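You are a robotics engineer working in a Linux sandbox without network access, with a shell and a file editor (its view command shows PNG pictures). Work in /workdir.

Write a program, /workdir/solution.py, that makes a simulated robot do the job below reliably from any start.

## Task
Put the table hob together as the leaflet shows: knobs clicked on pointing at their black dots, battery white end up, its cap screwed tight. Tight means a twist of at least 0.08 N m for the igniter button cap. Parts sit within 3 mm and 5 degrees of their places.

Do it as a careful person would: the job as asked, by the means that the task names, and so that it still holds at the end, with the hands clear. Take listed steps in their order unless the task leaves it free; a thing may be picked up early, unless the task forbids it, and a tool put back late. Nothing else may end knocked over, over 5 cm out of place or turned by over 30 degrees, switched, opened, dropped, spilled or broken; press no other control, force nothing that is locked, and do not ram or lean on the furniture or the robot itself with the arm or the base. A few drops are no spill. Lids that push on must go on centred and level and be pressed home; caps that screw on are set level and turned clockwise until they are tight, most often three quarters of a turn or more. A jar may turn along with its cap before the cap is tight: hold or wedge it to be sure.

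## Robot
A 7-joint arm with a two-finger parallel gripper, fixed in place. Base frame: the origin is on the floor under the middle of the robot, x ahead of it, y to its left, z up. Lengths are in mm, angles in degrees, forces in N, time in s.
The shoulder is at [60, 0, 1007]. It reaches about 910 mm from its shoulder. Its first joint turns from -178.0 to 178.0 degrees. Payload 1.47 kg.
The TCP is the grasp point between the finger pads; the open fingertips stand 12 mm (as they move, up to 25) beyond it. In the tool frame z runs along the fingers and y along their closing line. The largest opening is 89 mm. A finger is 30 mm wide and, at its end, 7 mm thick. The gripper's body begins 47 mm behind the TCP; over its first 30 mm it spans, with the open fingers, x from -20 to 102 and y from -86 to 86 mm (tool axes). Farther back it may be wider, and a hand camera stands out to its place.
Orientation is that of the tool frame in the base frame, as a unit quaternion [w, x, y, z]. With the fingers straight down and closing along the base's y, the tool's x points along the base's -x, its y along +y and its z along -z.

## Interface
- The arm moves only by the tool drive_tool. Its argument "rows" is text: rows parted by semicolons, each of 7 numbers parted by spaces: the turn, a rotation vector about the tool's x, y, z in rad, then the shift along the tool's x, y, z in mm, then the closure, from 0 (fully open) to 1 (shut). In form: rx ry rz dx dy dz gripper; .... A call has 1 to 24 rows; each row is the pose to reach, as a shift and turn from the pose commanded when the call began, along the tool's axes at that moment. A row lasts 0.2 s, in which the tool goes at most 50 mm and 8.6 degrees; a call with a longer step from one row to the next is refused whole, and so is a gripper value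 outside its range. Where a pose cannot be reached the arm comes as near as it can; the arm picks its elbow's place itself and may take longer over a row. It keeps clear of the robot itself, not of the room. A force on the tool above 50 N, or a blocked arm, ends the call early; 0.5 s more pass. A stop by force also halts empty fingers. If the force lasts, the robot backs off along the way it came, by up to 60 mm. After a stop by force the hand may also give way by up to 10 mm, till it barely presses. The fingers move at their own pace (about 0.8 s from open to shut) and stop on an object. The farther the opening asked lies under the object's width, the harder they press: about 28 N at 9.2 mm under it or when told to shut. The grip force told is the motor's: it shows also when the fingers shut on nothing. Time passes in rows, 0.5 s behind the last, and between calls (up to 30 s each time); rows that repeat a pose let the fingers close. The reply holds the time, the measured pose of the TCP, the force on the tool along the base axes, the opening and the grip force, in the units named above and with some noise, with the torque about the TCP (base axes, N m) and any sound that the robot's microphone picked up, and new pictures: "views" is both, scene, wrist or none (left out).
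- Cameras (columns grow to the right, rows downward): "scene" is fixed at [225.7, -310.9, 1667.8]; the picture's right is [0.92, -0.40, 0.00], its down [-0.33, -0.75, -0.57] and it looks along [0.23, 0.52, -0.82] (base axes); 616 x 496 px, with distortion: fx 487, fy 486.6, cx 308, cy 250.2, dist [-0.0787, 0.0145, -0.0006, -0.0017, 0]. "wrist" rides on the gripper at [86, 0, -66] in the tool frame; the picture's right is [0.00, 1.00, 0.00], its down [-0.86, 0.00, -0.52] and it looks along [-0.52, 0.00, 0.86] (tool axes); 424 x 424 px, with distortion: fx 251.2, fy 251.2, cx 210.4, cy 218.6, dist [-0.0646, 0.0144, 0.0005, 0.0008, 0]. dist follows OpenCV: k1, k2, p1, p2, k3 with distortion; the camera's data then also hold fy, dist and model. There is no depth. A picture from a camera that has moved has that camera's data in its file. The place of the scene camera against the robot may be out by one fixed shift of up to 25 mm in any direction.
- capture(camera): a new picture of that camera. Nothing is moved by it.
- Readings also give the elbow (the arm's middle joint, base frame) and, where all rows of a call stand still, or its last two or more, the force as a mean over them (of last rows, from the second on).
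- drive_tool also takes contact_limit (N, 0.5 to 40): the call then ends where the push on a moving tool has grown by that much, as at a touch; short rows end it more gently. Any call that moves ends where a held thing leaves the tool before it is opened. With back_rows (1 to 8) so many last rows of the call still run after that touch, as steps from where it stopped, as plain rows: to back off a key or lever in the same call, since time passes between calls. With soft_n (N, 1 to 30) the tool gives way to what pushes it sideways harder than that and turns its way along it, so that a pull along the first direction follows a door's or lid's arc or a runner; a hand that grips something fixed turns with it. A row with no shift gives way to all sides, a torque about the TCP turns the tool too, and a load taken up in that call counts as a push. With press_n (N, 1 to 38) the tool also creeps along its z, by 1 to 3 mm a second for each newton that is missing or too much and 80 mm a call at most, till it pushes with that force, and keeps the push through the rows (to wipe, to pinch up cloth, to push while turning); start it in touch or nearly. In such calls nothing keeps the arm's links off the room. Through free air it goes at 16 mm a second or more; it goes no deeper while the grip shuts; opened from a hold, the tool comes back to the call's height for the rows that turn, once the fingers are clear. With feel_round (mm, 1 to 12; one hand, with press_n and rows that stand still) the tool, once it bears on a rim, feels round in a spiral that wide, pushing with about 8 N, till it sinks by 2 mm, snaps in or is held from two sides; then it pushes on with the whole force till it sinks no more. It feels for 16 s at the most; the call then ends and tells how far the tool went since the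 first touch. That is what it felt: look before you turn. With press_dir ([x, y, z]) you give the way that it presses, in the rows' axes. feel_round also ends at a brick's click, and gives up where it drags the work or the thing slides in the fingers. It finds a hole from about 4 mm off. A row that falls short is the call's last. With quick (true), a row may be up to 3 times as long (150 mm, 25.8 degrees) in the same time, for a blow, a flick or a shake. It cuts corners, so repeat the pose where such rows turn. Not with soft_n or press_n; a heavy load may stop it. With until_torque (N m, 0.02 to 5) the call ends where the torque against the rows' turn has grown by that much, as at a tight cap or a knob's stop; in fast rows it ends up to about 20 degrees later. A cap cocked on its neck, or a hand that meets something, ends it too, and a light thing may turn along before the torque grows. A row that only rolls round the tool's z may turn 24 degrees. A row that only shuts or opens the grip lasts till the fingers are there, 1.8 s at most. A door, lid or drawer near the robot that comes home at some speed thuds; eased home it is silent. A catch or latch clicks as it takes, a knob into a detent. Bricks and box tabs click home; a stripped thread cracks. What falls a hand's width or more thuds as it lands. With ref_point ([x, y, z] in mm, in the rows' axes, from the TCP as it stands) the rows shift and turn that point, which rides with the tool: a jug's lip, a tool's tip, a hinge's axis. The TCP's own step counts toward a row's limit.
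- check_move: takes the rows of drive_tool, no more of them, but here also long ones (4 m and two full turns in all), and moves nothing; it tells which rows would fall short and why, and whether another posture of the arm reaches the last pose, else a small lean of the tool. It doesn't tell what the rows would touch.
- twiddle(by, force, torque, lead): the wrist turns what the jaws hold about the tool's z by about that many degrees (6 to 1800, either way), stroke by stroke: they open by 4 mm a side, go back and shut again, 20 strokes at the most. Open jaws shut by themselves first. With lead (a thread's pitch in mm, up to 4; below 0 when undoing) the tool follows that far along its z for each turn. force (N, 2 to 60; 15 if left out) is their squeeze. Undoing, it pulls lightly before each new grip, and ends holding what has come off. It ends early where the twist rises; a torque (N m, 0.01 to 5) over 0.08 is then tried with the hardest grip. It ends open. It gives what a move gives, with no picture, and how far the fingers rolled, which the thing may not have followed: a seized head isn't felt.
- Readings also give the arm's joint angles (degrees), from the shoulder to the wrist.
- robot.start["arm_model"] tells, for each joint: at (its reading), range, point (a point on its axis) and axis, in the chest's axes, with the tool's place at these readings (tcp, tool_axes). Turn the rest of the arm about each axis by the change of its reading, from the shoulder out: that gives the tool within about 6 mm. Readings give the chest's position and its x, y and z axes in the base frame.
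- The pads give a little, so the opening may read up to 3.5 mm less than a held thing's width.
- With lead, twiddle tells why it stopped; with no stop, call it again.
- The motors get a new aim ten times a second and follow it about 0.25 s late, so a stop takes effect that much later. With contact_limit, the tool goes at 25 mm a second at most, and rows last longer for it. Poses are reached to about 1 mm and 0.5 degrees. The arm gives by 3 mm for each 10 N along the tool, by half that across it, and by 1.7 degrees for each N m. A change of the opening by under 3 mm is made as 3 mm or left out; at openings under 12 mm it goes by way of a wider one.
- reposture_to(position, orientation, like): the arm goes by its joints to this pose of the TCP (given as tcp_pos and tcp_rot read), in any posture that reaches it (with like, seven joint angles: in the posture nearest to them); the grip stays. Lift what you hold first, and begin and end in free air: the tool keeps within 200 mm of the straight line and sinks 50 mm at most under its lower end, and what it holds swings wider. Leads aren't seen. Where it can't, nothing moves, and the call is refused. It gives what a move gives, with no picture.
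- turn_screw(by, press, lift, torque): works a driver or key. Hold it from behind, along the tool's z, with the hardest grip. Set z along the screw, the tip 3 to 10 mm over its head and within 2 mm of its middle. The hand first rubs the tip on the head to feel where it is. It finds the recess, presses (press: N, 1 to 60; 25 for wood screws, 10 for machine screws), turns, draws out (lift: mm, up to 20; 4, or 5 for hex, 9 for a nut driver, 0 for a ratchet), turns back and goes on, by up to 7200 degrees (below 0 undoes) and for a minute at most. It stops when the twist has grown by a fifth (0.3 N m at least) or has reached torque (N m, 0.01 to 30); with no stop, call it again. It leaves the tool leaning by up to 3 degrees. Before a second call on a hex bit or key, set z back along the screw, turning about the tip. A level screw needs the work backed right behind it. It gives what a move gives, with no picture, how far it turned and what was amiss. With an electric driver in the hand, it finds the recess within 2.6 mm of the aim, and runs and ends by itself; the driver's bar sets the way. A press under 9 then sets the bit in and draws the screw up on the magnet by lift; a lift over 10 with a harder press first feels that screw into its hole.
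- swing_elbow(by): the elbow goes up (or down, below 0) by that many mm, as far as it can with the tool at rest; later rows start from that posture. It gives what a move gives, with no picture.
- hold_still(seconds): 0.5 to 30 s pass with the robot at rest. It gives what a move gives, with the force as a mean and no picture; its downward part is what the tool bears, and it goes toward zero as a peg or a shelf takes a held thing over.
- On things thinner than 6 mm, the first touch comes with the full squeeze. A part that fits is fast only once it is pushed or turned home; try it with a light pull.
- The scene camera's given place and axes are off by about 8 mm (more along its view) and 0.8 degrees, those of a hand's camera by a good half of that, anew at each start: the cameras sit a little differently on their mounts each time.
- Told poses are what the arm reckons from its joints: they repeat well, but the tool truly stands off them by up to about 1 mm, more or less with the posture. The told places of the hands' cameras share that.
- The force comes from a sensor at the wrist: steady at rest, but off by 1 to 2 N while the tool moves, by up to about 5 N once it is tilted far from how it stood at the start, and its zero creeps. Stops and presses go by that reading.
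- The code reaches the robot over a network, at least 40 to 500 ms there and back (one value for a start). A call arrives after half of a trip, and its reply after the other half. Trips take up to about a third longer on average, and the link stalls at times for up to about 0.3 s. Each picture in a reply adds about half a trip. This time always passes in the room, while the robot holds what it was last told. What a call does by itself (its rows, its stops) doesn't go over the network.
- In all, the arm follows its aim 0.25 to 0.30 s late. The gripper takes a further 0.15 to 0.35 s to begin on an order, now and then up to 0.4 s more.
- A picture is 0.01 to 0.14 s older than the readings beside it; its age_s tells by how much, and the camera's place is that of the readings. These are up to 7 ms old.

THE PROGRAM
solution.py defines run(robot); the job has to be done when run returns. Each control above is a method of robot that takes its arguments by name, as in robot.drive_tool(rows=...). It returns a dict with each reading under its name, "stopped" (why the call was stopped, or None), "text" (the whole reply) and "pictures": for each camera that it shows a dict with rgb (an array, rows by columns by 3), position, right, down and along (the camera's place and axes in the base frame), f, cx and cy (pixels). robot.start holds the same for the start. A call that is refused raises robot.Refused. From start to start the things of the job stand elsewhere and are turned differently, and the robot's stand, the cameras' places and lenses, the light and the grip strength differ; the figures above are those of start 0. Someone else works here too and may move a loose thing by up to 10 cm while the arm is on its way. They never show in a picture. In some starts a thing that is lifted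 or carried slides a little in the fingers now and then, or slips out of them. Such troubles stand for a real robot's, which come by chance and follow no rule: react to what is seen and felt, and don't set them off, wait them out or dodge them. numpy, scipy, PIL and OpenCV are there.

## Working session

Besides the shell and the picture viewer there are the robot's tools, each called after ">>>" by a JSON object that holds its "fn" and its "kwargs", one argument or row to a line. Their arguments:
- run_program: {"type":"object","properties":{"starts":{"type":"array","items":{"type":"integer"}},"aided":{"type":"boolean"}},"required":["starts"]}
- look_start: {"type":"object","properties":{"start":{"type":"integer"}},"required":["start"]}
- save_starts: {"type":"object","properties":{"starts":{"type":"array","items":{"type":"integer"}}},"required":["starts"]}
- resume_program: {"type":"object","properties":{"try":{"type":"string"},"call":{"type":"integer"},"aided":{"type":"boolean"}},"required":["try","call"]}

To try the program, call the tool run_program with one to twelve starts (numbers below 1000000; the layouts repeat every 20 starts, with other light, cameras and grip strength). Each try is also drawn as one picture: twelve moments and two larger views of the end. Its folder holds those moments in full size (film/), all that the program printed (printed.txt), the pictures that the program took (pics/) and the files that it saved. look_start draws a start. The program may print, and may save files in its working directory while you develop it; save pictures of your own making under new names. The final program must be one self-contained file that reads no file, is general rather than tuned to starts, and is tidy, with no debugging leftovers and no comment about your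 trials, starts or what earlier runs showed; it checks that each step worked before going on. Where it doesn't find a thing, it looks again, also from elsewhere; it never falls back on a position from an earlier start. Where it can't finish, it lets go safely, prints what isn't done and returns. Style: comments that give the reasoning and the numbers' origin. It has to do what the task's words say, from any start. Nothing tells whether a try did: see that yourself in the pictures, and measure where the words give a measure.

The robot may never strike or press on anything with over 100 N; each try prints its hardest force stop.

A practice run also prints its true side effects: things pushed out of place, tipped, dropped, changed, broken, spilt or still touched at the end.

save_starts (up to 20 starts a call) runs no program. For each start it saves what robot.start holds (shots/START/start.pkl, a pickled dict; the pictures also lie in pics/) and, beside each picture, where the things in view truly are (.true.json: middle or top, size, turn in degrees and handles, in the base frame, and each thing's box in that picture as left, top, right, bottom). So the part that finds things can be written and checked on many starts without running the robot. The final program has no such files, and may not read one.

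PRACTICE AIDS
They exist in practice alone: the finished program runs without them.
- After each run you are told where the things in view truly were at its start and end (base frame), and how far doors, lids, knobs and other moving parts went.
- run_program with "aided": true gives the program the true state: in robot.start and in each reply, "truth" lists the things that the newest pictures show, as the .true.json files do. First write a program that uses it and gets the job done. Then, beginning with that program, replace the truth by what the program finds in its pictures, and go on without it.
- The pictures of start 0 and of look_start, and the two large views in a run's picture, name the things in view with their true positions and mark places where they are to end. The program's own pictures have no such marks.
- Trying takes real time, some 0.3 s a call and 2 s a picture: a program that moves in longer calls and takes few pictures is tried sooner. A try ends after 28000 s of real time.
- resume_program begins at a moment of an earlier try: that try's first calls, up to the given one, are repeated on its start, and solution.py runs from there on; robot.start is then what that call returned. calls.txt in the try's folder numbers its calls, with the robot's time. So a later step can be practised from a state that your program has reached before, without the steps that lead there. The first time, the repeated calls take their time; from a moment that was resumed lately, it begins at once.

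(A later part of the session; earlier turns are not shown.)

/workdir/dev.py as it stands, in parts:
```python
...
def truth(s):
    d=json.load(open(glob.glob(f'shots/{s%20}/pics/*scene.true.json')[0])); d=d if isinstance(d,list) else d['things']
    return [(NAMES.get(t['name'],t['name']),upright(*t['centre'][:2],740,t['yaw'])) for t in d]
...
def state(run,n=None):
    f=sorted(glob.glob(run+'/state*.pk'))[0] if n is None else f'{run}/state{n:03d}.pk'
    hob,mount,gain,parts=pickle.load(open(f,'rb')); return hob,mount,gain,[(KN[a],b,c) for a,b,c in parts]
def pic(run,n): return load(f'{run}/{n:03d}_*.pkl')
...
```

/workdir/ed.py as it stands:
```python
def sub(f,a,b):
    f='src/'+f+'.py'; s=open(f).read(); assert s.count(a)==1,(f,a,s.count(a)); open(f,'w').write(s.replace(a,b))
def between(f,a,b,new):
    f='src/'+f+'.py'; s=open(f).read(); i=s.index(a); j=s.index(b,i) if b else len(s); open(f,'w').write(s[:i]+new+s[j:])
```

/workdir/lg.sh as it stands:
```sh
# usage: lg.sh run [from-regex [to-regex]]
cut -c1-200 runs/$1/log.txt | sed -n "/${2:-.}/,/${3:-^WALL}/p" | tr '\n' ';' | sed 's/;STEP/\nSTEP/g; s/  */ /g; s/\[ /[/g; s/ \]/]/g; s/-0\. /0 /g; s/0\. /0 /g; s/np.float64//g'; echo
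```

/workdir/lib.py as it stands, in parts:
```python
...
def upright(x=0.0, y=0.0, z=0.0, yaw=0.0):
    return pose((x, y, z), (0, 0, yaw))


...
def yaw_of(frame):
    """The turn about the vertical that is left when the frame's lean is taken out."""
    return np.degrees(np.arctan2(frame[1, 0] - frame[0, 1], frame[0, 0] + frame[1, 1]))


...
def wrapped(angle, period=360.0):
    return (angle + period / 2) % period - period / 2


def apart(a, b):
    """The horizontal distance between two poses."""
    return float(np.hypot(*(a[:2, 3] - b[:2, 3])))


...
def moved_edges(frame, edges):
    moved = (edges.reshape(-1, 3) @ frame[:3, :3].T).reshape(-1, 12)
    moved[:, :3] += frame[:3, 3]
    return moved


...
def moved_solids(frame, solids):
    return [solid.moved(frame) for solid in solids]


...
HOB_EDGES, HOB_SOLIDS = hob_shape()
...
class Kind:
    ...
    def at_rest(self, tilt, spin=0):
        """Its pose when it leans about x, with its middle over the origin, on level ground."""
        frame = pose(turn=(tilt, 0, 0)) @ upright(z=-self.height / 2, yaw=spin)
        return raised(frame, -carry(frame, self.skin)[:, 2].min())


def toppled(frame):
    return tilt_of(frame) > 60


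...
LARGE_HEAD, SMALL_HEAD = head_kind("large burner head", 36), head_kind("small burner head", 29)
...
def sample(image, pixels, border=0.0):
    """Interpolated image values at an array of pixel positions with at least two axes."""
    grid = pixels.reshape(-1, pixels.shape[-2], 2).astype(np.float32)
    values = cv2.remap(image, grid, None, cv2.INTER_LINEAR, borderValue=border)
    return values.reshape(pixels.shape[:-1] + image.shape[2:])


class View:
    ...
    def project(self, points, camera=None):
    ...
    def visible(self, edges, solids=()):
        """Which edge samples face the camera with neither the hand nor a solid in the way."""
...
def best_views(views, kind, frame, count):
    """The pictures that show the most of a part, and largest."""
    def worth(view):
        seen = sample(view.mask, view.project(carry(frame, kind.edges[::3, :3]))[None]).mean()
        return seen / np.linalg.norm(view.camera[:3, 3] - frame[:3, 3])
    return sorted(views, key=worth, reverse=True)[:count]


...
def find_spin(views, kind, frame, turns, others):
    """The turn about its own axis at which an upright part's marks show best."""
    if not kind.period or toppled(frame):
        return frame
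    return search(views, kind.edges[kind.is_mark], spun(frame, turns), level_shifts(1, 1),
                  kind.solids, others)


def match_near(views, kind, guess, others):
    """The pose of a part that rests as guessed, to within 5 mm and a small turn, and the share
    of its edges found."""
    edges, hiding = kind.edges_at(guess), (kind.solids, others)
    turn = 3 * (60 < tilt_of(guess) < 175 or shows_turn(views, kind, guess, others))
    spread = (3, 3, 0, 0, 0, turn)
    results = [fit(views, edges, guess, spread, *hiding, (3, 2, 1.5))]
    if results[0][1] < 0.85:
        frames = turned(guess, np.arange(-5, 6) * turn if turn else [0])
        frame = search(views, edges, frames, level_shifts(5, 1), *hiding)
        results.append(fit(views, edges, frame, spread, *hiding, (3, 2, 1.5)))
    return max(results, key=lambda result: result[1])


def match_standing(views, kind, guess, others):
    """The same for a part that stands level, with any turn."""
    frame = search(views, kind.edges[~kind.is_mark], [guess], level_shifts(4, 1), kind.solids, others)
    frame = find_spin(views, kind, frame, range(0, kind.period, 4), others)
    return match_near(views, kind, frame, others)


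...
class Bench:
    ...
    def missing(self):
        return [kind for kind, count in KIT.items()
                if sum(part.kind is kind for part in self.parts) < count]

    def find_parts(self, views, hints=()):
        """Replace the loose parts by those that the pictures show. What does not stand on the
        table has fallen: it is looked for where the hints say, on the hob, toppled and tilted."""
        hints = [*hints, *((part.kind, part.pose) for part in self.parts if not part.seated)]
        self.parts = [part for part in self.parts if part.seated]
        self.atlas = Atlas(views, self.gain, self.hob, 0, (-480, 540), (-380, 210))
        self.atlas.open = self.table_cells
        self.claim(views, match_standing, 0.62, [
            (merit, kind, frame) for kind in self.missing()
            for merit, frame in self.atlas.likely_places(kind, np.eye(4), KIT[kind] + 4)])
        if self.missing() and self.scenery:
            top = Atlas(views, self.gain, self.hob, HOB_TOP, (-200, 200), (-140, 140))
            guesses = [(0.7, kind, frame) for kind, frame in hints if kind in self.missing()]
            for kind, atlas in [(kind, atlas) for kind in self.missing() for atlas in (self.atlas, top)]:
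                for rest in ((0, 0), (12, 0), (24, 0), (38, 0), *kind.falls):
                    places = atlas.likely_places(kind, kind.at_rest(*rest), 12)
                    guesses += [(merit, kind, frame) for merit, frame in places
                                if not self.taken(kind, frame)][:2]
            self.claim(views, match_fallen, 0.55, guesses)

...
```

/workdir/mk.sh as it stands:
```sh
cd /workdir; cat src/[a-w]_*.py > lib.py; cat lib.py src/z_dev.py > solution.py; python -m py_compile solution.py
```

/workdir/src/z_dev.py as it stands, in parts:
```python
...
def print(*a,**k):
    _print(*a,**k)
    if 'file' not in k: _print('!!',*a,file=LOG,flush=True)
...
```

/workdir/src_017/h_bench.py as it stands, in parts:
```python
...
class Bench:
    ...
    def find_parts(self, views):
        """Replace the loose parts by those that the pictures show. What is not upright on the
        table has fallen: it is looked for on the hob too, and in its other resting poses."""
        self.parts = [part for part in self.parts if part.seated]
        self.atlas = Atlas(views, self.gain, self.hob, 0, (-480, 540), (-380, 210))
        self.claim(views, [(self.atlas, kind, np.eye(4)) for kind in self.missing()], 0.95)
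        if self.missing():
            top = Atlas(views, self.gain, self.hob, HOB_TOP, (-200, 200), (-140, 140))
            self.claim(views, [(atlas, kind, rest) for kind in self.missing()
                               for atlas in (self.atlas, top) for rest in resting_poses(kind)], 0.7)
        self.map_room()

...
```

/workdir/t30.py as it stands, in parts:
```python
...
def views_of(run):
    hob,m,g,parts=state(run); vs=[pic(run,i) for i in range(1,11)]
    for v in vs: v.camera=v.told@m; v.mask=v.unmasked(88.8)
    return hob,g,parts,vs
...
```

```bash
cd /workdir; python - <<'E'
exec(open('ed.py').read())
sub('f_parts','''def match_near(views''','''def find_turn(views, kind, frame, others):
    """The same out of all turns. The slots in a head's crown have edges like its notch's, but only
    through the notch does the ground's colour show: by 0.07 in warmth or more, elsewhere 0.02."""
    turns = np.arange(0, kind.period, 4)
    if kind in (LARGE_HEAD, SMALL_HEAD) and not toppled(frame):
        circle = np.array([upright(yaw=turn)[:3, :3] @ (0, 4 - kind.radius, 12.5) for turn in turns])
        circle = moved_edges(frame, np.c_[circle, np.zeros((len(turns), 9))])
        tint, count = np.zeros(len(turns)), 1
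        for view in views:
            seen = view.visible(circle, [*moved_solids(frame, kind.solids), *others])
            red, _, blue = sample(view.rgb, view.project(circle[:, :3])[None])[0].T
            warmth = (red - blue) / (red + blue + 10)
            if seen.sum() > 20:
                tint, count = tint + seen * (warmth - np.median(warmth[seen])), count + seen
        tint = np.abs(ndimage.uniform_filter1d(tint / count, 3, mode="wrap"))
        note("tint", round(tint.max(), 3))
        if tint.max() > 0.035:
            turns = turns[tint.argmax()] + np.arange(-6, 7, 2)
    return find_spin(views, kind, frame, turns, others)


def match_near(views''')
sub('f_parts','''    frame = find_spin(views, kind, frame, range(0, kind.period, 4), others)
    return match_near(views, kind, frame, others)''','''    return match_near(views, kind, find_turn(views, kind, frame, others), others)''')
sub('f_parts','''    frame = find_spin(views, kind, frame, range(0, kind.period, 4), others)
''','''    frame = find_turn(views, kind, frame, others)
''')
E
sh mk.sh
cat > t31.py <<'E'
exec(open('t30.py').read().split("if __name__")[0])
L=[]
def note(*a): L.append(a)
import collections; R=collections.defaultdict(list); F=collections.defaultdict(list)
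for run in sorted(sum((glob.glob('runs/'+a+'*') for a in sys.argv[1:]),[])):
    hob,g,parts,vs=views_of(run); T=truth(int(run.split('start')[1])); hs=moved_solids(hob,HOB_SOLIDS)
    for k,p,_ in parts:
        L.clear(); bv=best_views(vs,k,p,3); f,s=match_standing(bv,k,upright(*p[:3,3]),hs); R[k.name].append(s)
        if L: R['tint'].append(L[0][1])
        if k.period==360:
            tf=min([t for kk,t in T if kk is k],key=lambda t:apart(t,p)); R['yaw '+k.name].append(-abs(wrapped(yaw_of(f)-yaw_of(tf))))
        if k.falls[-1][0]>170:
            gs=upright(*p[:3,3])@k.at_rest(179.9); F[k.name].append(match_near(bv,k,gs,hs)[1]-s)
for k,v in R.items(): print(k,np.sort(v)[:5].round(2),np.median(v).round(2), np.sort(F[k])[-3:].round(2))
run='runs/021_start3006'; hob,m,g,parts=state(run,49); vs=[pic(run,i) for i in range(41,50)]; k=SMALL_HEAD; p=[p for kk,p,s in parts if kk is k][0]; bv=best_views(vs,k,p,3); hs=moved_solids(hob,HOB_SOLIDS)
print(match_standing(bv,k,p,hs)[1],match_near(bv,k,upright(*p[:3,3])@k.at_rest(179.9),hs)[1])
E
python t31.py 016 017 020 021
```

```text
igniter button cap [0.88 0.9  0.91 0.92 0.92] 0.95 [-0.12 -0.11 -0.1 ]
knob [0.71 0.84 0.86 0.87 0.87] 0.93 [-0.3  -0.29 -0.25]
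yaw knob [-2.91 -2.11 -1.35 -1.14 -1.13] -0.6 []
small burner head [0.93 0.93 0.93 0.94 0.94] 0.96 [-0.28 -0.26 -0.2 ]
tint [0.05 0.07 0.08 0.08 0.09] 0.12 []
yaw small burner head [-1.31 -1.2  -1.18 -0.97 -0.9 ] -0.39 []
pan support [0.94 0.95 0.96 0.96 0.96] 0.98 [-0.68 -0.67 -0.66]
large burner head [0.9  0.91 0.94 0.95 0.95] 0.97 [-0.25 -0.24 -0.21]
yaw large burner head [-1.36 -1.09 -1.03 -0.97 -0.91] -0.42 []
drip dish [0.81 0.83 0.86 0.88 0.89] 0.94 [-0.21 -0.2  -0.18]
large burner cap [0.87 0.88 0.9  0.92 0.95] 0.99 [-0.53 -0.51 -0.48]
small burner cap [0.91 0.94 0.95 0.97 0.97] 0.99 [-0.52 -0.51 -0.5 ]
battery [0.88 0.88 0.89 0.9  0.91] 0.93 []
0.6007751937984496 0.905829596412556
```

```bash
cd /workdir; python - <<'E'
exec(open('ed.py').read())
sub('h_bench','match_standing, 0.62,','match_standing, 0.78,')
sub('h_bench','if self.missing() and self.scenery:','if self.missing():')
E
sh mk.sh; cat > f.sh <<'E'
sh lg.sh "$@" | sed 's/hob \[[-0-9. ]*\] -\?[0-9.]* mount[^;]*strangers [0-9]*//g; s/hob \[[-0-9. ]*\] [0-9.]*;//g; s/; \[([^;]*;/;/g; s/lower \([-0-9.]*\) \[[^]]*\]/lower \1/g' | cut -c1-${W:-700}
E
sh f.sh 021_start1002 "STEP left knob 0" "STEP review"; python sm.py 021_start2003 021_start5 021_start7
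```

```text
STEP left knob 0 355.0;plan 11.1 [(-4, 0, 370), (15, 0, 464)] 0 0;[38] look [0.5 -0.3 0.2] 0.9 60 89;gripped 14.0 -90 0;carry 112;HEARD thud 374.9;DROP knob 3 3;!! left knob: forced drop
STEP left knob 1 376.6;PARTS 47  missing [];plan 3.2 [(-8, 0, 380), (15, 0, 464)] 0 0;[48] look [0.2 -0.2 0.] 0.73 60 89;gripped 14.0 -90 0;carry 113;[49] marks 0.91 0.91 0.0 0.0;held [-1.6 -0.4 1. 0 0.1 0.1] 0.94;[50] marks 0.91 0.91 -0.0 -0.0;held [0.1 0 0.2 0 0.2 -0.1] 0.9;lower 11.4 True;lower 11.5 True;[51] marks 0.91 0.91 -0.0 -0.0;held [0.1 0 0.2 0 0.2 -0.] 0.94;set [0.3 11.7 0.3 0.2];feel stopped in row 3: it sank and bears again, or is held from two sides; the commanded pose is now the measured one;lower 0.3 True;HEARD snap 459.9;push 22 [-0.8, -0.7, 0.5];[52] confirm [0.3 0.3] 0.87 3
STEP right knob 0 465.2;plan 12.0 [(-52, 0, 315), (7, 0, 450)] 0 0;[53] look [0 1. 1.4] 0.85 60 89;gripped 14.0 -90 0;carry 113;[54] marks 0.91 0.91 -0.0 -0.0;held [-1.2 -0.4 0.8 0 0.1 0.1] 0.94;[55] marks 0.91 0.91 -0.0 -0.0;held [0.2 0 0.4 0 0.2 -0.1] 0.9;lower 11.6 True;lower 11.9 True;[56] marks 0.94 0.94 0.0 0.0;held [0.1 0 0.2 0 0.2 -0.1] 0.94;set [0.7 12.1 0 0.3];feel stopped in row 3: it sank and bears again, or is held from two sides; the commanded pose is now the measured one;lower 0.4 True;HEARD snap 505.7;push 22 [0.0, -1.1, 0.2];[57] confirm [0.3 0.4] 0.91 3
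STEP battery 0 511.4;plan 7.4 [(0, 0, 363), (-4, 0, 447)] 0 0;[58] look [0.5 0.7 0.] 0.93 60 89;gripped 14.0 0 0;carry 127;DROP battery 2 3;!! battery: forced drop
STEP battery 1 532.3;fallen battery 1.24 0.8 [-112. -208. 7.] 90;PARTS 67  missing [];plan 10.4 [(-119, 0, 380), (2, 0, 413)] 90 90;[68] look [-0.4 0.3 -0.1] 0.95 60 89;gripped 14.0 -90 0;carry 81;lower -0.3 True
STEP battery 2 623.0;fallen battery 1.3 0.87 [-246. -207. 7.] 90;PARTS 77  missing [];plan -7.5 [(2, 47, 276), (-6, 43, 575)] 90 0;[78] look [1.4 1.4 -0.3] 0.95 60 89;gripped 14.0 -90 47;carry 105;lower -0.4 True
STEP battery 3 710.5;PARTS 87  missing [];plan 7.4 [(3, 0, 368), (-4, 0, 447)] 0 0;[88] look [0.1 0.8 0.] 0.96 60 89;gripped 14.0 0 0;carry 127;[89] held [-1.8 0 0.3 0 0.1 -0.] 0.97;[90] held [0 0 0 0 0 -0.] 1.0;lower 20.9 True;lower 20.9 True;[91] held [-0.7 0 -0.4 0 0.2 -0.] 1.0;set [0.2 20.6 0.5 0.];feel stopped in row 3: it sank and bears again, or is held from two sides; the commanded pose is now the measured one;lower -4.6 True;[92] confirm [1.9 0.] 1.0 0
STEP igniter button cap 0 800.8;plan 12.0 [(-2, 0, 340), (-4, 0, 448)] 0 0;[93] look [0.9 0.5 0.] 0.91 60 89;gripped 30.1 0 0;carry 123;HEARD thud 820.7;DROP igniter button cap 6 5;!! igniter button cap: forced drop
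STEP igniter button cap 1 822.6;fallen igniter button cap 0.99 0.79 [274. -12. 30.] 175;PARTS 102  missing [];plan -3.0 [(-72, 61, 489), (-1, 31, 576)] 175 90;[103] look [-0.4 0.1 15.] 0.51 60 89;gripped 29.7 -93 61;carry 94;lower 0.5 True
STEP igniter button cap 2 920.2;fallen igniter button cap 1.07 0.72 [282. -109. 15.] 90;PARTS 112  missing [];plan -6.2 [(-3, 54, 288), (-1, 36, 541)] 90 0;[113] look [0.8 -1.3 -1.1] 0.67 60 89;gripped 29.0 -90 54;carry 98;lower 0.1 True
STEP igniter button cap 3 1007.2;PARTS 122  missing [];plan 12.0 [(-6, 0, 367), (-4, 0, 448)] 0 0;[123] look [0.3 -0.6 0.] 0.92 60 89;gripped 29.7 0 0;carry 124;[124] held [-2. 0.6 0.3 0 0 -0.] 0.76;lower 6.4 True;lower 5.8 True;[125] held [0.9 0 1.2 0 0 -0.] 0.76;set [0.8 7. 0.2 0.];feel stopped in row 3: it sank and bears again, or is held from two sides; the commanded pose is now the measured one;lower 1.8 True;[126] held [-0.4 -0.2 0.5 -0.1 0 0.] 0.65;set [0.6 2.3 0.6 0.];stroke 270 -1.3 0.01 29.7 False;stroke 270 -1.4 0.02 29.7 False;stroke 270 -2.1 0.01 29.7 False;stroke 270 -1.5 0.14 29.7 False;stroke 8 -0.3 -0.05 29.7 True;twist [0.13, 0.12];twist [0.12];twist [0.1];twist [0.14, 0.1]
STEP review 0 0;
021_start5 OK ['533 cpu 16'] strokes 1080 3 ['[0.31, 0.16, 0.12]']
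  left pan support 0 268.7: held [-1.9 -1.7 -4.1 -2.7 2.9 -0.1] 0.97
  right pan support 0 306.5: held [-2. -1.7 -4. -2.8 2.9 0.2] 0.97
  left knob 0 343.6: set [0.8 10. 0.1 0.]; feel stopped in row 3: it sank and bears again, or is held from two si
  right knob 0 390.7: set [0.7 10.3 0.2 0.2]; feel stopped in row 3: it sank and bears again, or is held from two si
021_start7 OK ['583 cpu 16'] strokes 1095 14 ['[0.18, 0.19, 0.13]']
  right knob 0 344.9: gripped 14.0 -90 16; set [1.4 10.7 0.3 0.]; feel stopped in row 3: it sank and bears again, or is held from two si
  igniter button cap 0 427.1: set [0.5 1.3 0.1 0.]
021_start2003 OK ['665 cpu 68'] strokes 1078 1 ['[0.25, 0.21, 0.14]']
  left drip dish 0 32.4: DROP drip dish 6 5; !! left drip dish: forced drop
  large burner cap 0 237.5: HEARD thud 256.3; DROP large burner cap 3 5; !! large burner cap: forced drop
  left pan support 0 350.4: DROP pan support 8 6; !! left pan support: forced drop
  left pan support 1 370.5: gripped 5.9 49 16
  left knob 0 496.7: HEARD thud 513.8; DROP knob 5 3; !! left knob: forced drop
```

>>> {"fn": "run_program", "kwargs": {
  "starts": [21,24,28,29,30,31,32,33,34,36,37,39]
}}

```text
start 21: the program ran to its end; ended at 494 s after 277 calls; force stops 0; side effects: none; picture: runs/022_start21/film.png
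truly, at the start (base frame, mm): drip dish middle [396.0, 330.0, 747.0], turned -176.0 degrees; large burner head middle [370.0, 186.0, 753.0], turned -117.0 degrees; large burner cap middle [390.0, 77.0, 747.0], turned 176.0 degrees; pan support middle [572.0, 336.0, 767.0], turned -99.0 degrees; drip dish middle [418.0, -243.0, 747.0], turned -177.0 degrees; small burner head middle [375.0, -87.0, 753.0], turned -58.0 degrees; small burner cap middle [363.0, 1.0, 747.0], turned 172.0 degrees; pan support middle [574.0, -215.0, 767.0], turned -91.0 degrees; battery middle [329.0, 54.0, 765.0], turned 179.0 degrees; hob knob middle [295.0, 100.0, 752.0], turned 170.0 degrees; hob knob middle [298.0, -227.0, 752.0], turned 22.0 degrees; igniter button cap middle [290.0, -121.0, 756.0], turned -92.0 degrees; table hob middle [555.0, 50.0, 784.0], turned -90.0 degrees; leaflet middle [789.0, 76.0, 873.0], turned -91.0 degrees
truly, at the end (base frame, mm): drip dish middle [581.0, 140.0, 809.0], turned 140.0 degrees; large burner head middle [581.0, 139.0, 820.0], turned -92.0 degrees; large burner cap middle [581.0, 140.0, 833.0], turned -154.0 degrees; pan support middle [581.0, 139.0, 829.0], turned -90.0 degrees; drip dish middle [581.0, -41.0, 809.0], turned -132.0 degrees; small burner head middle [581.0, -40.0, 820.0], turned -90.0 degrees; small burner cap middle [581.0, -41.0, 833.0], turned -173.0 degrees; pan support middle [580.0, -40.0, 829.0], turned -90.0 degrees; hob knob middle [475.0, 88.0, 816.0], turned -90.0 degrees; hob knob middle [475.0, 12.0, 816.0], turned -90.0 degrees; igniter button cap middle [475.0, -88.0, 821.0], turned -77.0 degrees; table hob middle [555.0, 50.0, 784.0], turned -90.0 degrees; leaflet middle [789.0, 76.0, 873.0], turned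 -91.0 degrees
The hob is together.

start 24: the program ran to its end; ended at 590 s after 328 calls; force stops 0; side effects: none; picture: runs/022_start24/film.png
truly, at the start (base frame, mm): drip dish middle [402.0, 304.0, 747.0], turned 178.0 degrees; large burner head middle [374.0, 143.0, 753.0], turned -124.0 degrees; large burner cap middle [355.0, 35.0, 747.0], turned 119.0 degrees; pan support middle [587.0, 287.0, 767.0], turned -100.0 degrees; drip dish middle [426.0, -275.0, 747.0], turned -176.0 degrees; small burner head middle [384.0, -139.0, 753.0], turned -72.0 degrees; small burner cap middle [349.0, -44.0, 747.0], turned 170.0 degrees; pan support middle [600.0, -275.0, 767.0], turned 170.0 degrees; battery middle [289.0, 6.0, 765.0], turned 90.0 degrees; hob knob middle [294.0, 297.0, 752.0], turned 5.0 degrees; hob knob middle [288.0, -221.0, 752.0], turned -108.0 degrees; igniter button cap middle [305.0, -127.0, 756.0], turned -57.0 degrees; table hob middle [555.0, 0.0, 784.0], turned -90.0 degrees
truly, at the end (base frame, mm): drip dish middle [581.0, 90.0, 809.0], turned 148.0 degrees; large burner head middle [580.0, 90.0, 820.0], turned -87.0 degrees; large burner cap middle [581.0, 90.0, 833.0], turned 148.0 degrees; pan support middle [581.0, 90.0, 829.0], turned -90.0 degrees; drip dish middle [580.0, -89.0, 809.0], turned -142.0 degrees; small burner head middle [581.0, -90.0, 820.0], turned -90.0 degrees; small burner cap middle [581.0, -90.0, 833.0], turned 170.0 degrees; pan support middle [581.0, -88.0, 829.0], turned -180.0 degrees; hob knob middle [475.0, -38.0, 816.0], turned -90.0 degrees; hob knob middle [475.0, 38.0, 816.0], turned -90.0 degrees; igniter button cap middle [475.0, -138.0, 821.0], turned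 -42.0 degrees; table hob middle [555.0, 0.0, 784.0], turned -90.0 degrees; leaflet middle [817.0, -10.0, 873.0], turned -88.0 degrees
truly, parts that move: light switch rocker turns from -7 (shut) to 7 (open) degrees: -7 at the start, -7 to -7 on the way, -7 at the end
The hob is together.

start 28: the program ran to its end; ended at 518 s after 283 calls; force stops 0; side effects: none; picture: runs/022_start28/film.png
truly, at the start (base frame, mm): drip dish middle [476.0, 439.0, 747.0], turned -180.0 degrees; large burner head middle [429.0, 295.0, 753.0], turned 83.0 degrees; large burner cap middle [392.0, 200.0, 747.0], turned -154.0 degrees; pan support middle [650.0, 419.0, 767.0], turned -84.0 degrees; drip dish middle [455.0, -125.0, 747.0], turned 180.0 degrees; small burner head middle [430.0, 7.0, 753.0], turned -60.0 degrees; small burner cap middle [428.0, 107.0, 747.0], turned 173.0 degrees; pan support middle [616.0, -135.0, 767.0], turned -80.0 degrees; battery middle [357.0, 91.0, 765.0], turned -69.0 degrees; hob knob middle [367.0, 387.0, 752.0], turned -22.0 degrees; hob knob middle [359.0, -65.0, 752.0], turned -120.0 degrees; igniter button cap middle [352.0, 35.0, 756.0], turned 60.0 degrees; table hob middle [605.0, 150.0, 784.0], turned -90.0 degrees; tap knob middle [385.0, -260.0, 755.0], turned 180.0 degrees
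truly, at the end (base frame, mm): drip dish middle [630.0, 239.0, 809.0], turned 151.0 degrees; large burner head middle [631.0, 240.0, 820.0], turned -90.0 degrees; large burner cap middle [631.0, 240.0, 833.0], turned -154.0 degrees; pan support middle [630.0, 240.0, 829.0], turned -90.0 degrees; drip dish middle [631.0, 60.0, 809.0], turned -148.0 degrees; pan support middle [631.0, 60.0, 829.0], turned 0.0 degrees; hob knob middle [525.0, 188.0, 816.0], turned -90.0 degrees; hob knob middle [525.0, 112.0, 816.0], turned -90.0 degrees; igniter button cap middle [525.0, 12.0, 821.0], turned 60.0 degrees; table hob middle [605.0, 150.0, 784.0], turned -90.0 degrees; leaflet middle [876.0, 108.0, 873.0], turned -91.0 degrees
The hob is together.

start 29: the program ran to its end; ended at 653 s after 315 calls; force stops 0; side effects: none; picture: runs/022_start29/film.png
truly, at the start (base frame, mm): drip dish middle [535.0, 436.0, 747.0], turned -178.0 degrees; large burner head middle [463.0, 296.0, 753.0], turned -3.0 degrees; large burner cap middle [442.0, 191.0, 747.0], turned -172.0 degrees; pan support middle [713.0, 440.0, 767.0], turned -95.0 degrees; drip dish middle [550.0, -132.0, 747.0], turned -89.0 degrees; small burner head middle [397.0, -131.0, 753.0], turned -179.0 degrees; small burner cap middle [442.0, 105.0, 747.0], turned 162.0 degrees; pan support middle [715.0, -146.0, 767.0], turned -82.0 degrees; battery middle [387.0, 256.0, 765.0], turned 92.0 degrees; hob knob middle [402.0, 490.0, 752.0], turned -14.0 degrees; hob knob middle [412.0, -62.0, 752.0], turned -107.0 degrees; igniter button cap middle [451.0, 3.0, 756.0], turned 39.0 degrees
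truly, at the end (base frame, mm): drip dish middle [681.0, 240.0, 809.0], turned -148.0 degrees; large burner head middle [681.0, 240.0, 820.0], turned -90.0 degrees; large burner cap middle [681.0, 240.0, 833.0], turned -172.0 degrees; pan support middle [681.0, 240.0, 829.0], turned -90.0 degrees; drip dish middle [681.0, 59.0, 809.0], turned -57.0 degrees; small burner head middle [680.0, 60.0, 820.0], turned -90.0 degrees; small burner cap middle [680.0, 60.0, 833.0], turned 147.0 degrees; pan support middle [680.0, 59.0, 829.0], turned 0.0 degrees; hob knob middle [575.0, 112.0, 816.0], turned -90.0 degrees; hob knob middle [575.0, 188.0, 816.0], turned -90.0 degrees; igniter button cap middle [575.0, 12.0, 821.0], turned 54.0 degrees; table hob middle [655.0, 150.0, 784.0], turned -90.0 degrees; leaflet middle [918.0, 222.0, 873.0], turned -92.0 degrees
small burner head: the fingers closed to 0 mm, not on the part
The hob is together.

start 30: the program ran to its end; ended at 551 s after 276 calls; force stops 0; side effects: none; picture: runs/022_start30/film.png
truly, at the start (base frame, mm): drip dish middle [364.0, 335.0, 747.0], turned 70.0 degrees; large burner head middle [375.0, 134.0, 753.0], turned -111.0 degrees; large burner cap middle [339.0, 23.0, 747.0], turned 172.0 degrees; pan support middle [581.0, 274.0, 767.0], turned 6.0 degrees; drip dish middle [407.0, -264.0, 747.0], turned 177.0 degrees; small burner head middle [367.0, -138.0, 753.0], turned -175.0 degrees; small burner cap middle [375.0, -50.0, 747.0], turned 180.0 degrees; pan support middle [690.0, -283.0, 767.0], turned -100.0 degrees; battery middle [271.0, -26.0, 765.0], turned 44.0 degrees; hob knob middle [307.0, 201.0, 752.0], turned -54.0 degrees; hob knob middle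 [279.0, -195.0, 752.0], turned -11.0 degrees; igniter button cap middle [284.0, -98.0, 756.0], turned -33.0 degrees; table hob middle [555.0, 0.0, 784.0], turned -90.0 degrees
truly, at the end (base frame, mm): drip dish middle [581.0, 90.0, 809.0], turned 25.0 degrees; large burner head middle [581.0, 90.0, 820.0], turned -91.0 degrees; large burner cap middle [581.0, 90.0, 833.0], turned -174.0 degrees; pan support middle [581.0, 90.0, 829.0], turned 0.0 degrees; drip dish middle [581.0, -91.0, 809.0], turned -152.0 degrees; pan support middle [581.0, -90.0, 829.0], turned -90.0 degrees; hob knob middle [475.0, 38.0, 816.0], turned -90.0 degrees; hob knob middle [475.0, -38.0, 816.0], turned -90.0 degrees; igniter button cap middle [475.0, -138.0, 821.0], turned -18.0 degrees; table hob middle [555.0, 0.0, 784.0], turned -90.0 degrees; leaflet middle [785.0, 29.0, 873.0], turned -90.0 degrees
truly, parts that move: light switch rocker turns from -7 (shut) to 7 (open) degrees: -7 at the start, -7 to -7 on the way, -7 at the end
The hob is together.

start 31: the program ran to its end; ended at 974 s after 416 calls; force stops 0; side effects: none; picture: runs/022_start31/film.png
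truly, at the start (base frame, mm): drip dish middle [356.0, 414.0, 747.0], turned 97.0 degrees; large burner head middle [355.0, 212.0, 753.0], turned -2.0 degrees; large burner cap middle [371.0, 123.0, 747.0], turned -177.0 degrees; pan support middle [601.0, 417.0, 767.0], turned -123.0 degrees; drip dish middle [402.0, -170.0, 747.0], turned 180.0 degrees; small burner head middle [377.0, -46.0, 753.0], turned -69.0 degrees; small burner cap middle [337.0, 37.0, 747.0], turned -168.0 degrees; pan support middle [579.0, -202.0, 767.0], turned -104.0 degrees; battery middle [313.0, 132.0, 765.0], turned 118.0 degrees; hob knob middle [302.0, 297.0, 752.0], turned -60.0 degrees; hob knob middle [293.0, -184.0, 752.0], turned 93.0 degrees; igniter button cap middle [299.0, -82.0, 756.0], turned -32.0 degrees; table hob middle [555.0, 100.0, 784.0], turned -90.0 degrees
truly, at the end (base frame, mm): drip dish middle [581.0, 190.0, 809.0], turned 67.0 degrees; large burner head middle [436.0, -189.0, 753.0], turned 154.0 degrees; large burner cap middle [368.0, 128.0, 747.0], turned -176.0 degrees; pan support middle [601.0, 417.0, 767.0], turned -123.0 degrees; drip dish middle [581.0, 10.0, 809.0], turned -150.0 degrees; small burner head middle [377.0, -46.0, 753.0], turned -69.0 degrees; small burner cap middle [337.0, 37.0, 747.0], turned -168.0 degrees; pan support middle [579.0, -202.0, 767.0], turned -104.0 degrees; battery middle [313.0, 132.0, 765.0], turned 118.0 degrees; hob knob middle [302.0, 297.0, 752.0], turned -60.0 degrees; hob knob middle [293.0, -184.0, 752.0], turned 93.0 degrees; igniter button cap middle [299.0, -82.0, 756.0], turned -32.0 degrees; table hob middle [555.0, 100.0, 784.0], turned -90.0 degrees
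large burner head: it slipped out
large burner head: it slipped out
large burner head: it slipped out
Not done: large burner head, small burner head, large burner cap, small burner cap, left pan support, right pan support, left knob, right knob, battery, igniter button cap

start 32: the program ran to its end; ended at 613 s after 285 calls; force stops 0; side effects: none; picture: runs/022_start32/film.png
truly, at the start (base frame, mm): drip dish middle [515.0, 330.0, 747.0], turned -170.0 degrees; large burner head middle [440.0, 190.0, 753.0], turned -10.0 degrees; large burner cap middle [436.0, 81.0, 747.0], turned 180.0 degrees; pan support middle [691.0, 331.0, 767.0], turned -93.0 degrees; drip dish middle [557.0, -255.0, 747.0], turned -174.0 degrees; small burner head middle [437.0, -94.0, 753.0], turned -87.0 degrees; small burner cap middle [488.0, -3.0, 747.0], turned -116.0 degrees; pan support middle [756.0, -249.0, 767.0], turned -103.0 degrees; battery middle [391.0, 1.0, 765.0], turned 140.0 degrees; hob knob middle [391.0, 307.0, 752.0], turned -85.0 degrees; hob knob middle [388.0, -194.0, 752.0], turned 136.0 degrees; igniter button cap middle [373.0, -65.0, 756.0], turned -80.0 degrees; tap knob middle [435.0, -360.0, 755.0], turned 180.0 degrees; red index cap middle [520.0, -380.0, 748.0], turned 180.0 degrees; table hob middle [655.0, 50.0, 784.0], turned -90.0 degrees
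truly, at the end (base frame, mm): drip dish middle [681.0, 140.0, 809.0], turned 130.0 degrees; large burner head middle [681.0, 140.0, 820.0], turned -90.0 degrees; large burner cap middle [680.0, 141.0, 833.0], turned 180.0 degrees; pan support middle [680.0, 140.0, 829.0], turned -90.0 degrees; drip dish middle [680.0, -41.0, 809.0], turned -143.0 degrees; small burner head middle [680.0, -40.0, 820.0], turned -90.0 degrees; small burner cap middle [679.0, -40.0, 833.0], turned -101.0 degrees; pan support middle [680.0, -40.0, 829.0], turned -90.0 degrees; hob knob middle [575.0, 88.0, 816.0], turned -90.0 degrees; hob knob middle [575.0, 12.0, 816.0], turned -90.0 degrees; igniter button cap middle [575.0, -88.0, 821.0], turned -80.0 degrees; table hob middle [655.0, 50.0, 784.0], turned -90.0 degrees; leaflet middle [912.0, 96.0, 873.0], turned -93.0 degrees
The hob is together.

start 33: the program ran to its end; ended at 547 s after 310 calls; force stops 0; side effects: none; picture: runs/022_start33/film.png
truly, at the start (base frame, mm): drip dish middle [337.0, 347.0, 747.0], turned -68.0 degrees; large burner head middle [368.0, 198.0, 753.0], turned -118.0 degrees; large burner cap middle [369.0, 92.0, 747.0], turned 175.0 degrees; pan support middle [629.0, 347.0, 767.0], turned -160.0 degrees; drip dish middle [420.0, -228.0, 747.0], turned 176.0 degrees; small burner head middle [379.0, -95.0, 753.0], turned -8.0 degrees; small burner cap middle [364.0, 15.0, 747.0], turned -169.0 degrees; pan support middle [596.0, -235.0, 767.0], turned -22.0 degrees; battery middle [266.0, 163.0, 765.0], turned -12.0 degrees; hob knob middle [280.0, 220.0, 752.0], turned 17.0 degrees; hob knob middle [306.0, -184.0, 752.0], turned -148.0 degrees; igniter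 button cap middle [297.0, 34.0, 756.0], turned -159.0 degrees; table hob middle [555.0, 50.0, 784.0], turned -90.0 degrees
truly, at the end (base frame, mm): drip dish middle [581.0, 139.0, 809.0], turned -127.0 degrees; large burner head middle [581.0, 140.0, 820.0], turned -90.0 degrees; large burner cap middle [581.0, 140.0, 833.0], turned 174.0 degrees; pan support middle [580.0, 139.0, 829.0], turned 180.0 degrees; drip dish middle [581.0, -41.0, 809.0], turned -153.0 degrees; small burner head middle [580.0, -40.0, 820.0], turned -89.0 degrees; small burner cap middle [579.0, -40.0, 833.0], turned 176.0 degrees; pan support middle [581.0, -40.0, 829.0], turned 0.0 degrees; hob knob middle [475.0, 88.0, 816.0], turned -90.0 degrees; hob knob middle [475.0, 12.0, 816.0], turned -90.0 degrees; igniter button cap middle [475.0, -88.0, 821.0], turned 171.0 degrees; table hob middle [555.0, 50.0, 784.0], turned -90.0 degrees
left drip dish: the fingers closed to 0 mm, not on the part
The hob is together.

start 34: the program ran to its end; ended at 553 s after 290 calls; force stops 0; side effects: none; picture: runs/022_start34/film.png
truly, at the start (base frame, mm): drip dish middle [375.0, 397.0, 747.0], turned -71.0 degrees; large burner head middle [373.0, 245.0, 753.0], turned -127.0 degrees; large burner cap middle [334.0, 129.0, 747.0], turned 176.0 degrees; pan support middle [552.0, 381.0, 767.0], turned -1.0 degrees; drip dish middle [408.0, -178.0, 747.0], turned 178.0 degrees; small burner head middle [385.0, -53.0, 753.0], turned -68.0 degrees; small burner cap middle [382.0, 42.0, 747.0], turned 167.0 degrees; pan support middle [578.0, -180.0, 767.0], turned 84.0 degrees; battery middle [327.0, 53.0, 765.0], turned -119.0 degrees; hob knob middle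 [267.0, 270.0, 752.0], turned -145.0 degrees; hob knob middle [287.0, -154.0, 752.0], turned -65.0 degrees; igniter button cap middle [280.0, -22.0, 756.0], turned 140.0 degrees; table hob middle [555.0, 100.0, 784.0], turned -90.0 degrees; tap knob middle [520.0, -325.0, 755.0], turned 180.0 degrees; tap knob middle [335.0, -310.0, 755.0], turned 180.0 degrees; red index cap middle [420.0, -330.0, 748.0], turned 180.0 degrees
truly, at the end (base frame, mm): drip dish middle [581.0, 189.0, 809.0], turned -99.0 degrees; large burner head middle [581.0, 190.0, 820.0], turned -91.0 degrees; large burner cap middle [580.0, 189.0, 833.0], turned 161.0 degrees; pan support middle [580.0, 189.0, 829.0], turned 0.0 degrees; drip dish middle [580.0, 9.0, 809.0], turned -152.0 degrees; small burner head middle [580.0, 9.0, 820.0], turned -90.0 degrees; small burner cap middle [580.0, 10.0, 833.0], turned -178.0 degrees; pan support middle [579.0, 8.0, 829.0], turned -180.0 degrees; hob knob middle [475.0, 138.0, 816.0], turned -90.0 degrees; hob knob middle [475.0, 62.0, 816.0], turned -91.0 degrees; igniter button cap middle [475.0, -38.0, 821.0], turned 140.0 degrees; table hob middle [555.0, 100.0, 784.0], turned -90.0 degrees; leaflet middle [813.0, 50.0, 873.0], turned -92.0 degrees
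The hob is together.

start 36: the program ran to its end; ended at 511 s after 300 calls; force stops 0; side effects: none; picture: runs/022_start36/film.png
truly, at the start (base frame, mm): drip dish middle [678.0, -59.0, 747.0], turned 134.0 degrees; large burner head middle [536.0, -136.0, 753.0], turned -152.0 degrees; large burner cap middle [450.0, -184.0, 747.0], turned 134.0 degrees; pan support middle [862.0, -221.0, 767.0], turned -167.0 degrees; drip dish middle [255.0, -439.0, 747.0], turned 126.0 degrees; small burner head middle [328.0, -323.0, 753.0], turned -97.0 degrees; small burner cap middle [393.0, -249.0, 747.0], turned 147.0 degrees; pan support middle [376.0, -564.0, 767.0], turned -136.0 degrees; battery middle [433.0, -117.0, 765.0], turned -121.0 degrees; hob knob middle [505.0, -71.0, 752.0], turned -100.0 degrees; hob knob middle [206.0, -321.0, 752.0], turned 146.0 degrees; igniter button cap middle [310.0, -209.0, 756.0], turned 55.0 degrees; light switch rocker middle [449.0, 308.0, 1143.0], turned to -7.0 degrees (shut -7.0, open 7.0)
truly, at the end (base frame, mm): drip dish middle [651.0, -311.0, 809.0], turned 72.0 degrees; large burner head middle [651.0, -311.0, 820.0], turned -135.0 degrees; large burner cap middle [651.0, -311.0, 833.0], turned 138.0 degrees; pan support middle [652.0, -311.0, 829.0], turned -135.0 degrees; drip dish middle [523.0, -438.0, 809.0], turned 172.0 degrees; small burner head middle [523.0, -438.0, 820.0], turned -136.0 degrees; small burner cap middle [523.0, -437.0, 833.0], turned 117.0 degrees; pan support middle [524.0, -438.0, 829.0], turned -45.0 degrees; hob knob middle [540.0, -273.0, 816.0], turned -135.0 degrees; hob knob middle [486.0, -327.0, 816.0], turned -135.0 degrees; igniter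 button cap middle [415.0, -398.0, 821.0], turned 55.0 degrees; table hob middle [569.0, -357.0, 784.0], turned -135.0 degrees; leaflet middle [696.0, -584.0, 873.0], turned -141.0 degrees
truly, parts that move: light switch rocker turns from -7 (shut) to 7 (open) degrees: -7 at the start, -7 to -7 on the way, -7 at the end
The hob is together.

start 37: the program ran to its end; ended at 676 s after 318 calls; force stops 0; side effects: none; picture: runs/022_start37/film.png
truly, at the start (base frame, mm): drip dish middle [409.0, 343.0, 747.0], turned -172.0 degrees; large burner head middle [332.0, 179.0, 753.0], turned -115.0 degrees; large burner cap middle [389.0, 83.0, 747.0], turned -177.0 degrees; pan support middle [609.0, 344.0, 767.0], turned 105.0 degrees; drip dish middle [405.0, -247.0, 747.0], turned -10.0 degrees; small burner head middle [352.0, -105.0, 753.0], turned -41.0 degrees; small burner cap middle [373.0, 11.0, 747.0], turned -180.0 degrees; pan support middle [710.0, -265.0, 767.0], turned 76.0 degrees; battery middle [283.0, 77.0, 765.0], turned -83.0 degrees; hob knob middle [290.0, 319.0, 752.0], turned 37.0 degrees; hob knob middle [289.0, -249.0, 752.0], turned -100.0 degrees; igniter button cap middle [301.0, 5.0, 756.0], turned -129.0 degrees; table hob middle [555.0, 50.0, 784.0], turned -90.0 degrees; leaflet middle [834.0, 50.0, 873.0], turned -90.0 degrees
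truly, at the end (base frame, mm): drip dish middle [581.0, 141.0, 809.0], turned 159.0 degrees; large burner head middle [581.0, 140.0, 820.0], turned -90.0 degrees; large burner cap middle [581.0, 140.0, 833.0], turned 33.0 degrees; pan support middle [581.0, 140.0, 829.0], turned 90.0 degrees; drip dish middle [580.0, -40.0, 809.0], turned 37.0 degrees; small burner head middle [580.0, -39.0, 820.0], turned -90.0 degrees; small burner cap middle [580.0, -39.0, 833.0], turned 151.0 degrees; pan support middle [580.0, -39.0, 829.0], turned 90.0 degrees; hob knob middle [475.0, 88.0, 816.0], turned -90.0 degrees; hob knob middle [475.0, 12.0, 816.0], turned -90.0 degrees; igniter button cap middle [475.0, -88.0, 821.0], turned -146.0 degrees; table hob middle [555.0, 50.0, 784.0], turned -90.0 degrees
truly, parts that move: light switch rocker turns from -7 (shut) to 7 (open) degrees: -7 at the start, -7 to -7 on the way, -7 at the end
right pan support: it is not where it was seen
The hob is together.

start 39: the program ran to its end; ended at 582 s after 290 calls; force stops 0; side effects: none; picture: runs/022_start39/film.png
truly, at the start (base frame, mm): drip dish middle [522.0, 405.0, 747.0], turned 73.0 degrees; large burner head middle [521.0, 234.0, 753.0], turned -124.0 degrees; large burner cap middle [520.0, 133.0, 747.0], turned 175.0 degrees; pan support middle [748.0, 393.0, 767.0], turned 89.0 degrees; drip dish middle [553.0, -175.0, 747.0], turned 176.0 degrees; small burner head middle [534.0, -40.0, 753.0], turned -60.0 degrees; small burner cap middle [516.0, 48.0, 747.0], turned -178.0 degrees; pan support middle [762.0, -210.0, 767.0], turned 6.0 degrees; battery middle [452.0, 119.0, 765.0], turned 171.0 degrees; hob knob middle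 [429.0, 194.0, 752.0], turned -72.0 degrees; hob knob middle [449.0, -62.0, 752.0], turned 97.0 degrees; igniter button cap middle [455.0, 1.0, 756.0], turned -160.0 degrees
truly, at the end (base frame, mm): drip dish middle [731.0, 189.0, 809.0], turned 29.0 degrees; large burner head middle [730.0, 190.0, 820.0], turned -90.0 degrees; large burner cap middle [730.0, 190.0, 833.0], turned 175.0 degrees; pan support middle [730.0, 190.0, 829.0], turned 90.0 degrees; drip dish middle [731.0, 9.0, 809.0], turned -168.0 degrees; small burner head middle [730.0, 10.0, 820.0], turned -90.0 degrees; small burner cap middle [730.0, 10.0, 833.0], turned -163.0 degrees; pan support middle [730.0, 10.0, 829.0], turned 90.0 degrees; hob knob middle [625.0, 138.0, 816.0], turned -90.0 degrees; hob knob middle [625.0, 62.0, 816.0], turned -90.0 degrees; igniter button cap middle [625.0, -38.0, 821.0], turned -161.0 degrees; table hob middle [705.0, 100.0, 784.0], turned -90.0 degrees; leaflet middle [959.0, 68.0, 873.0], turned -92.0 degrees
The hob is together.
```

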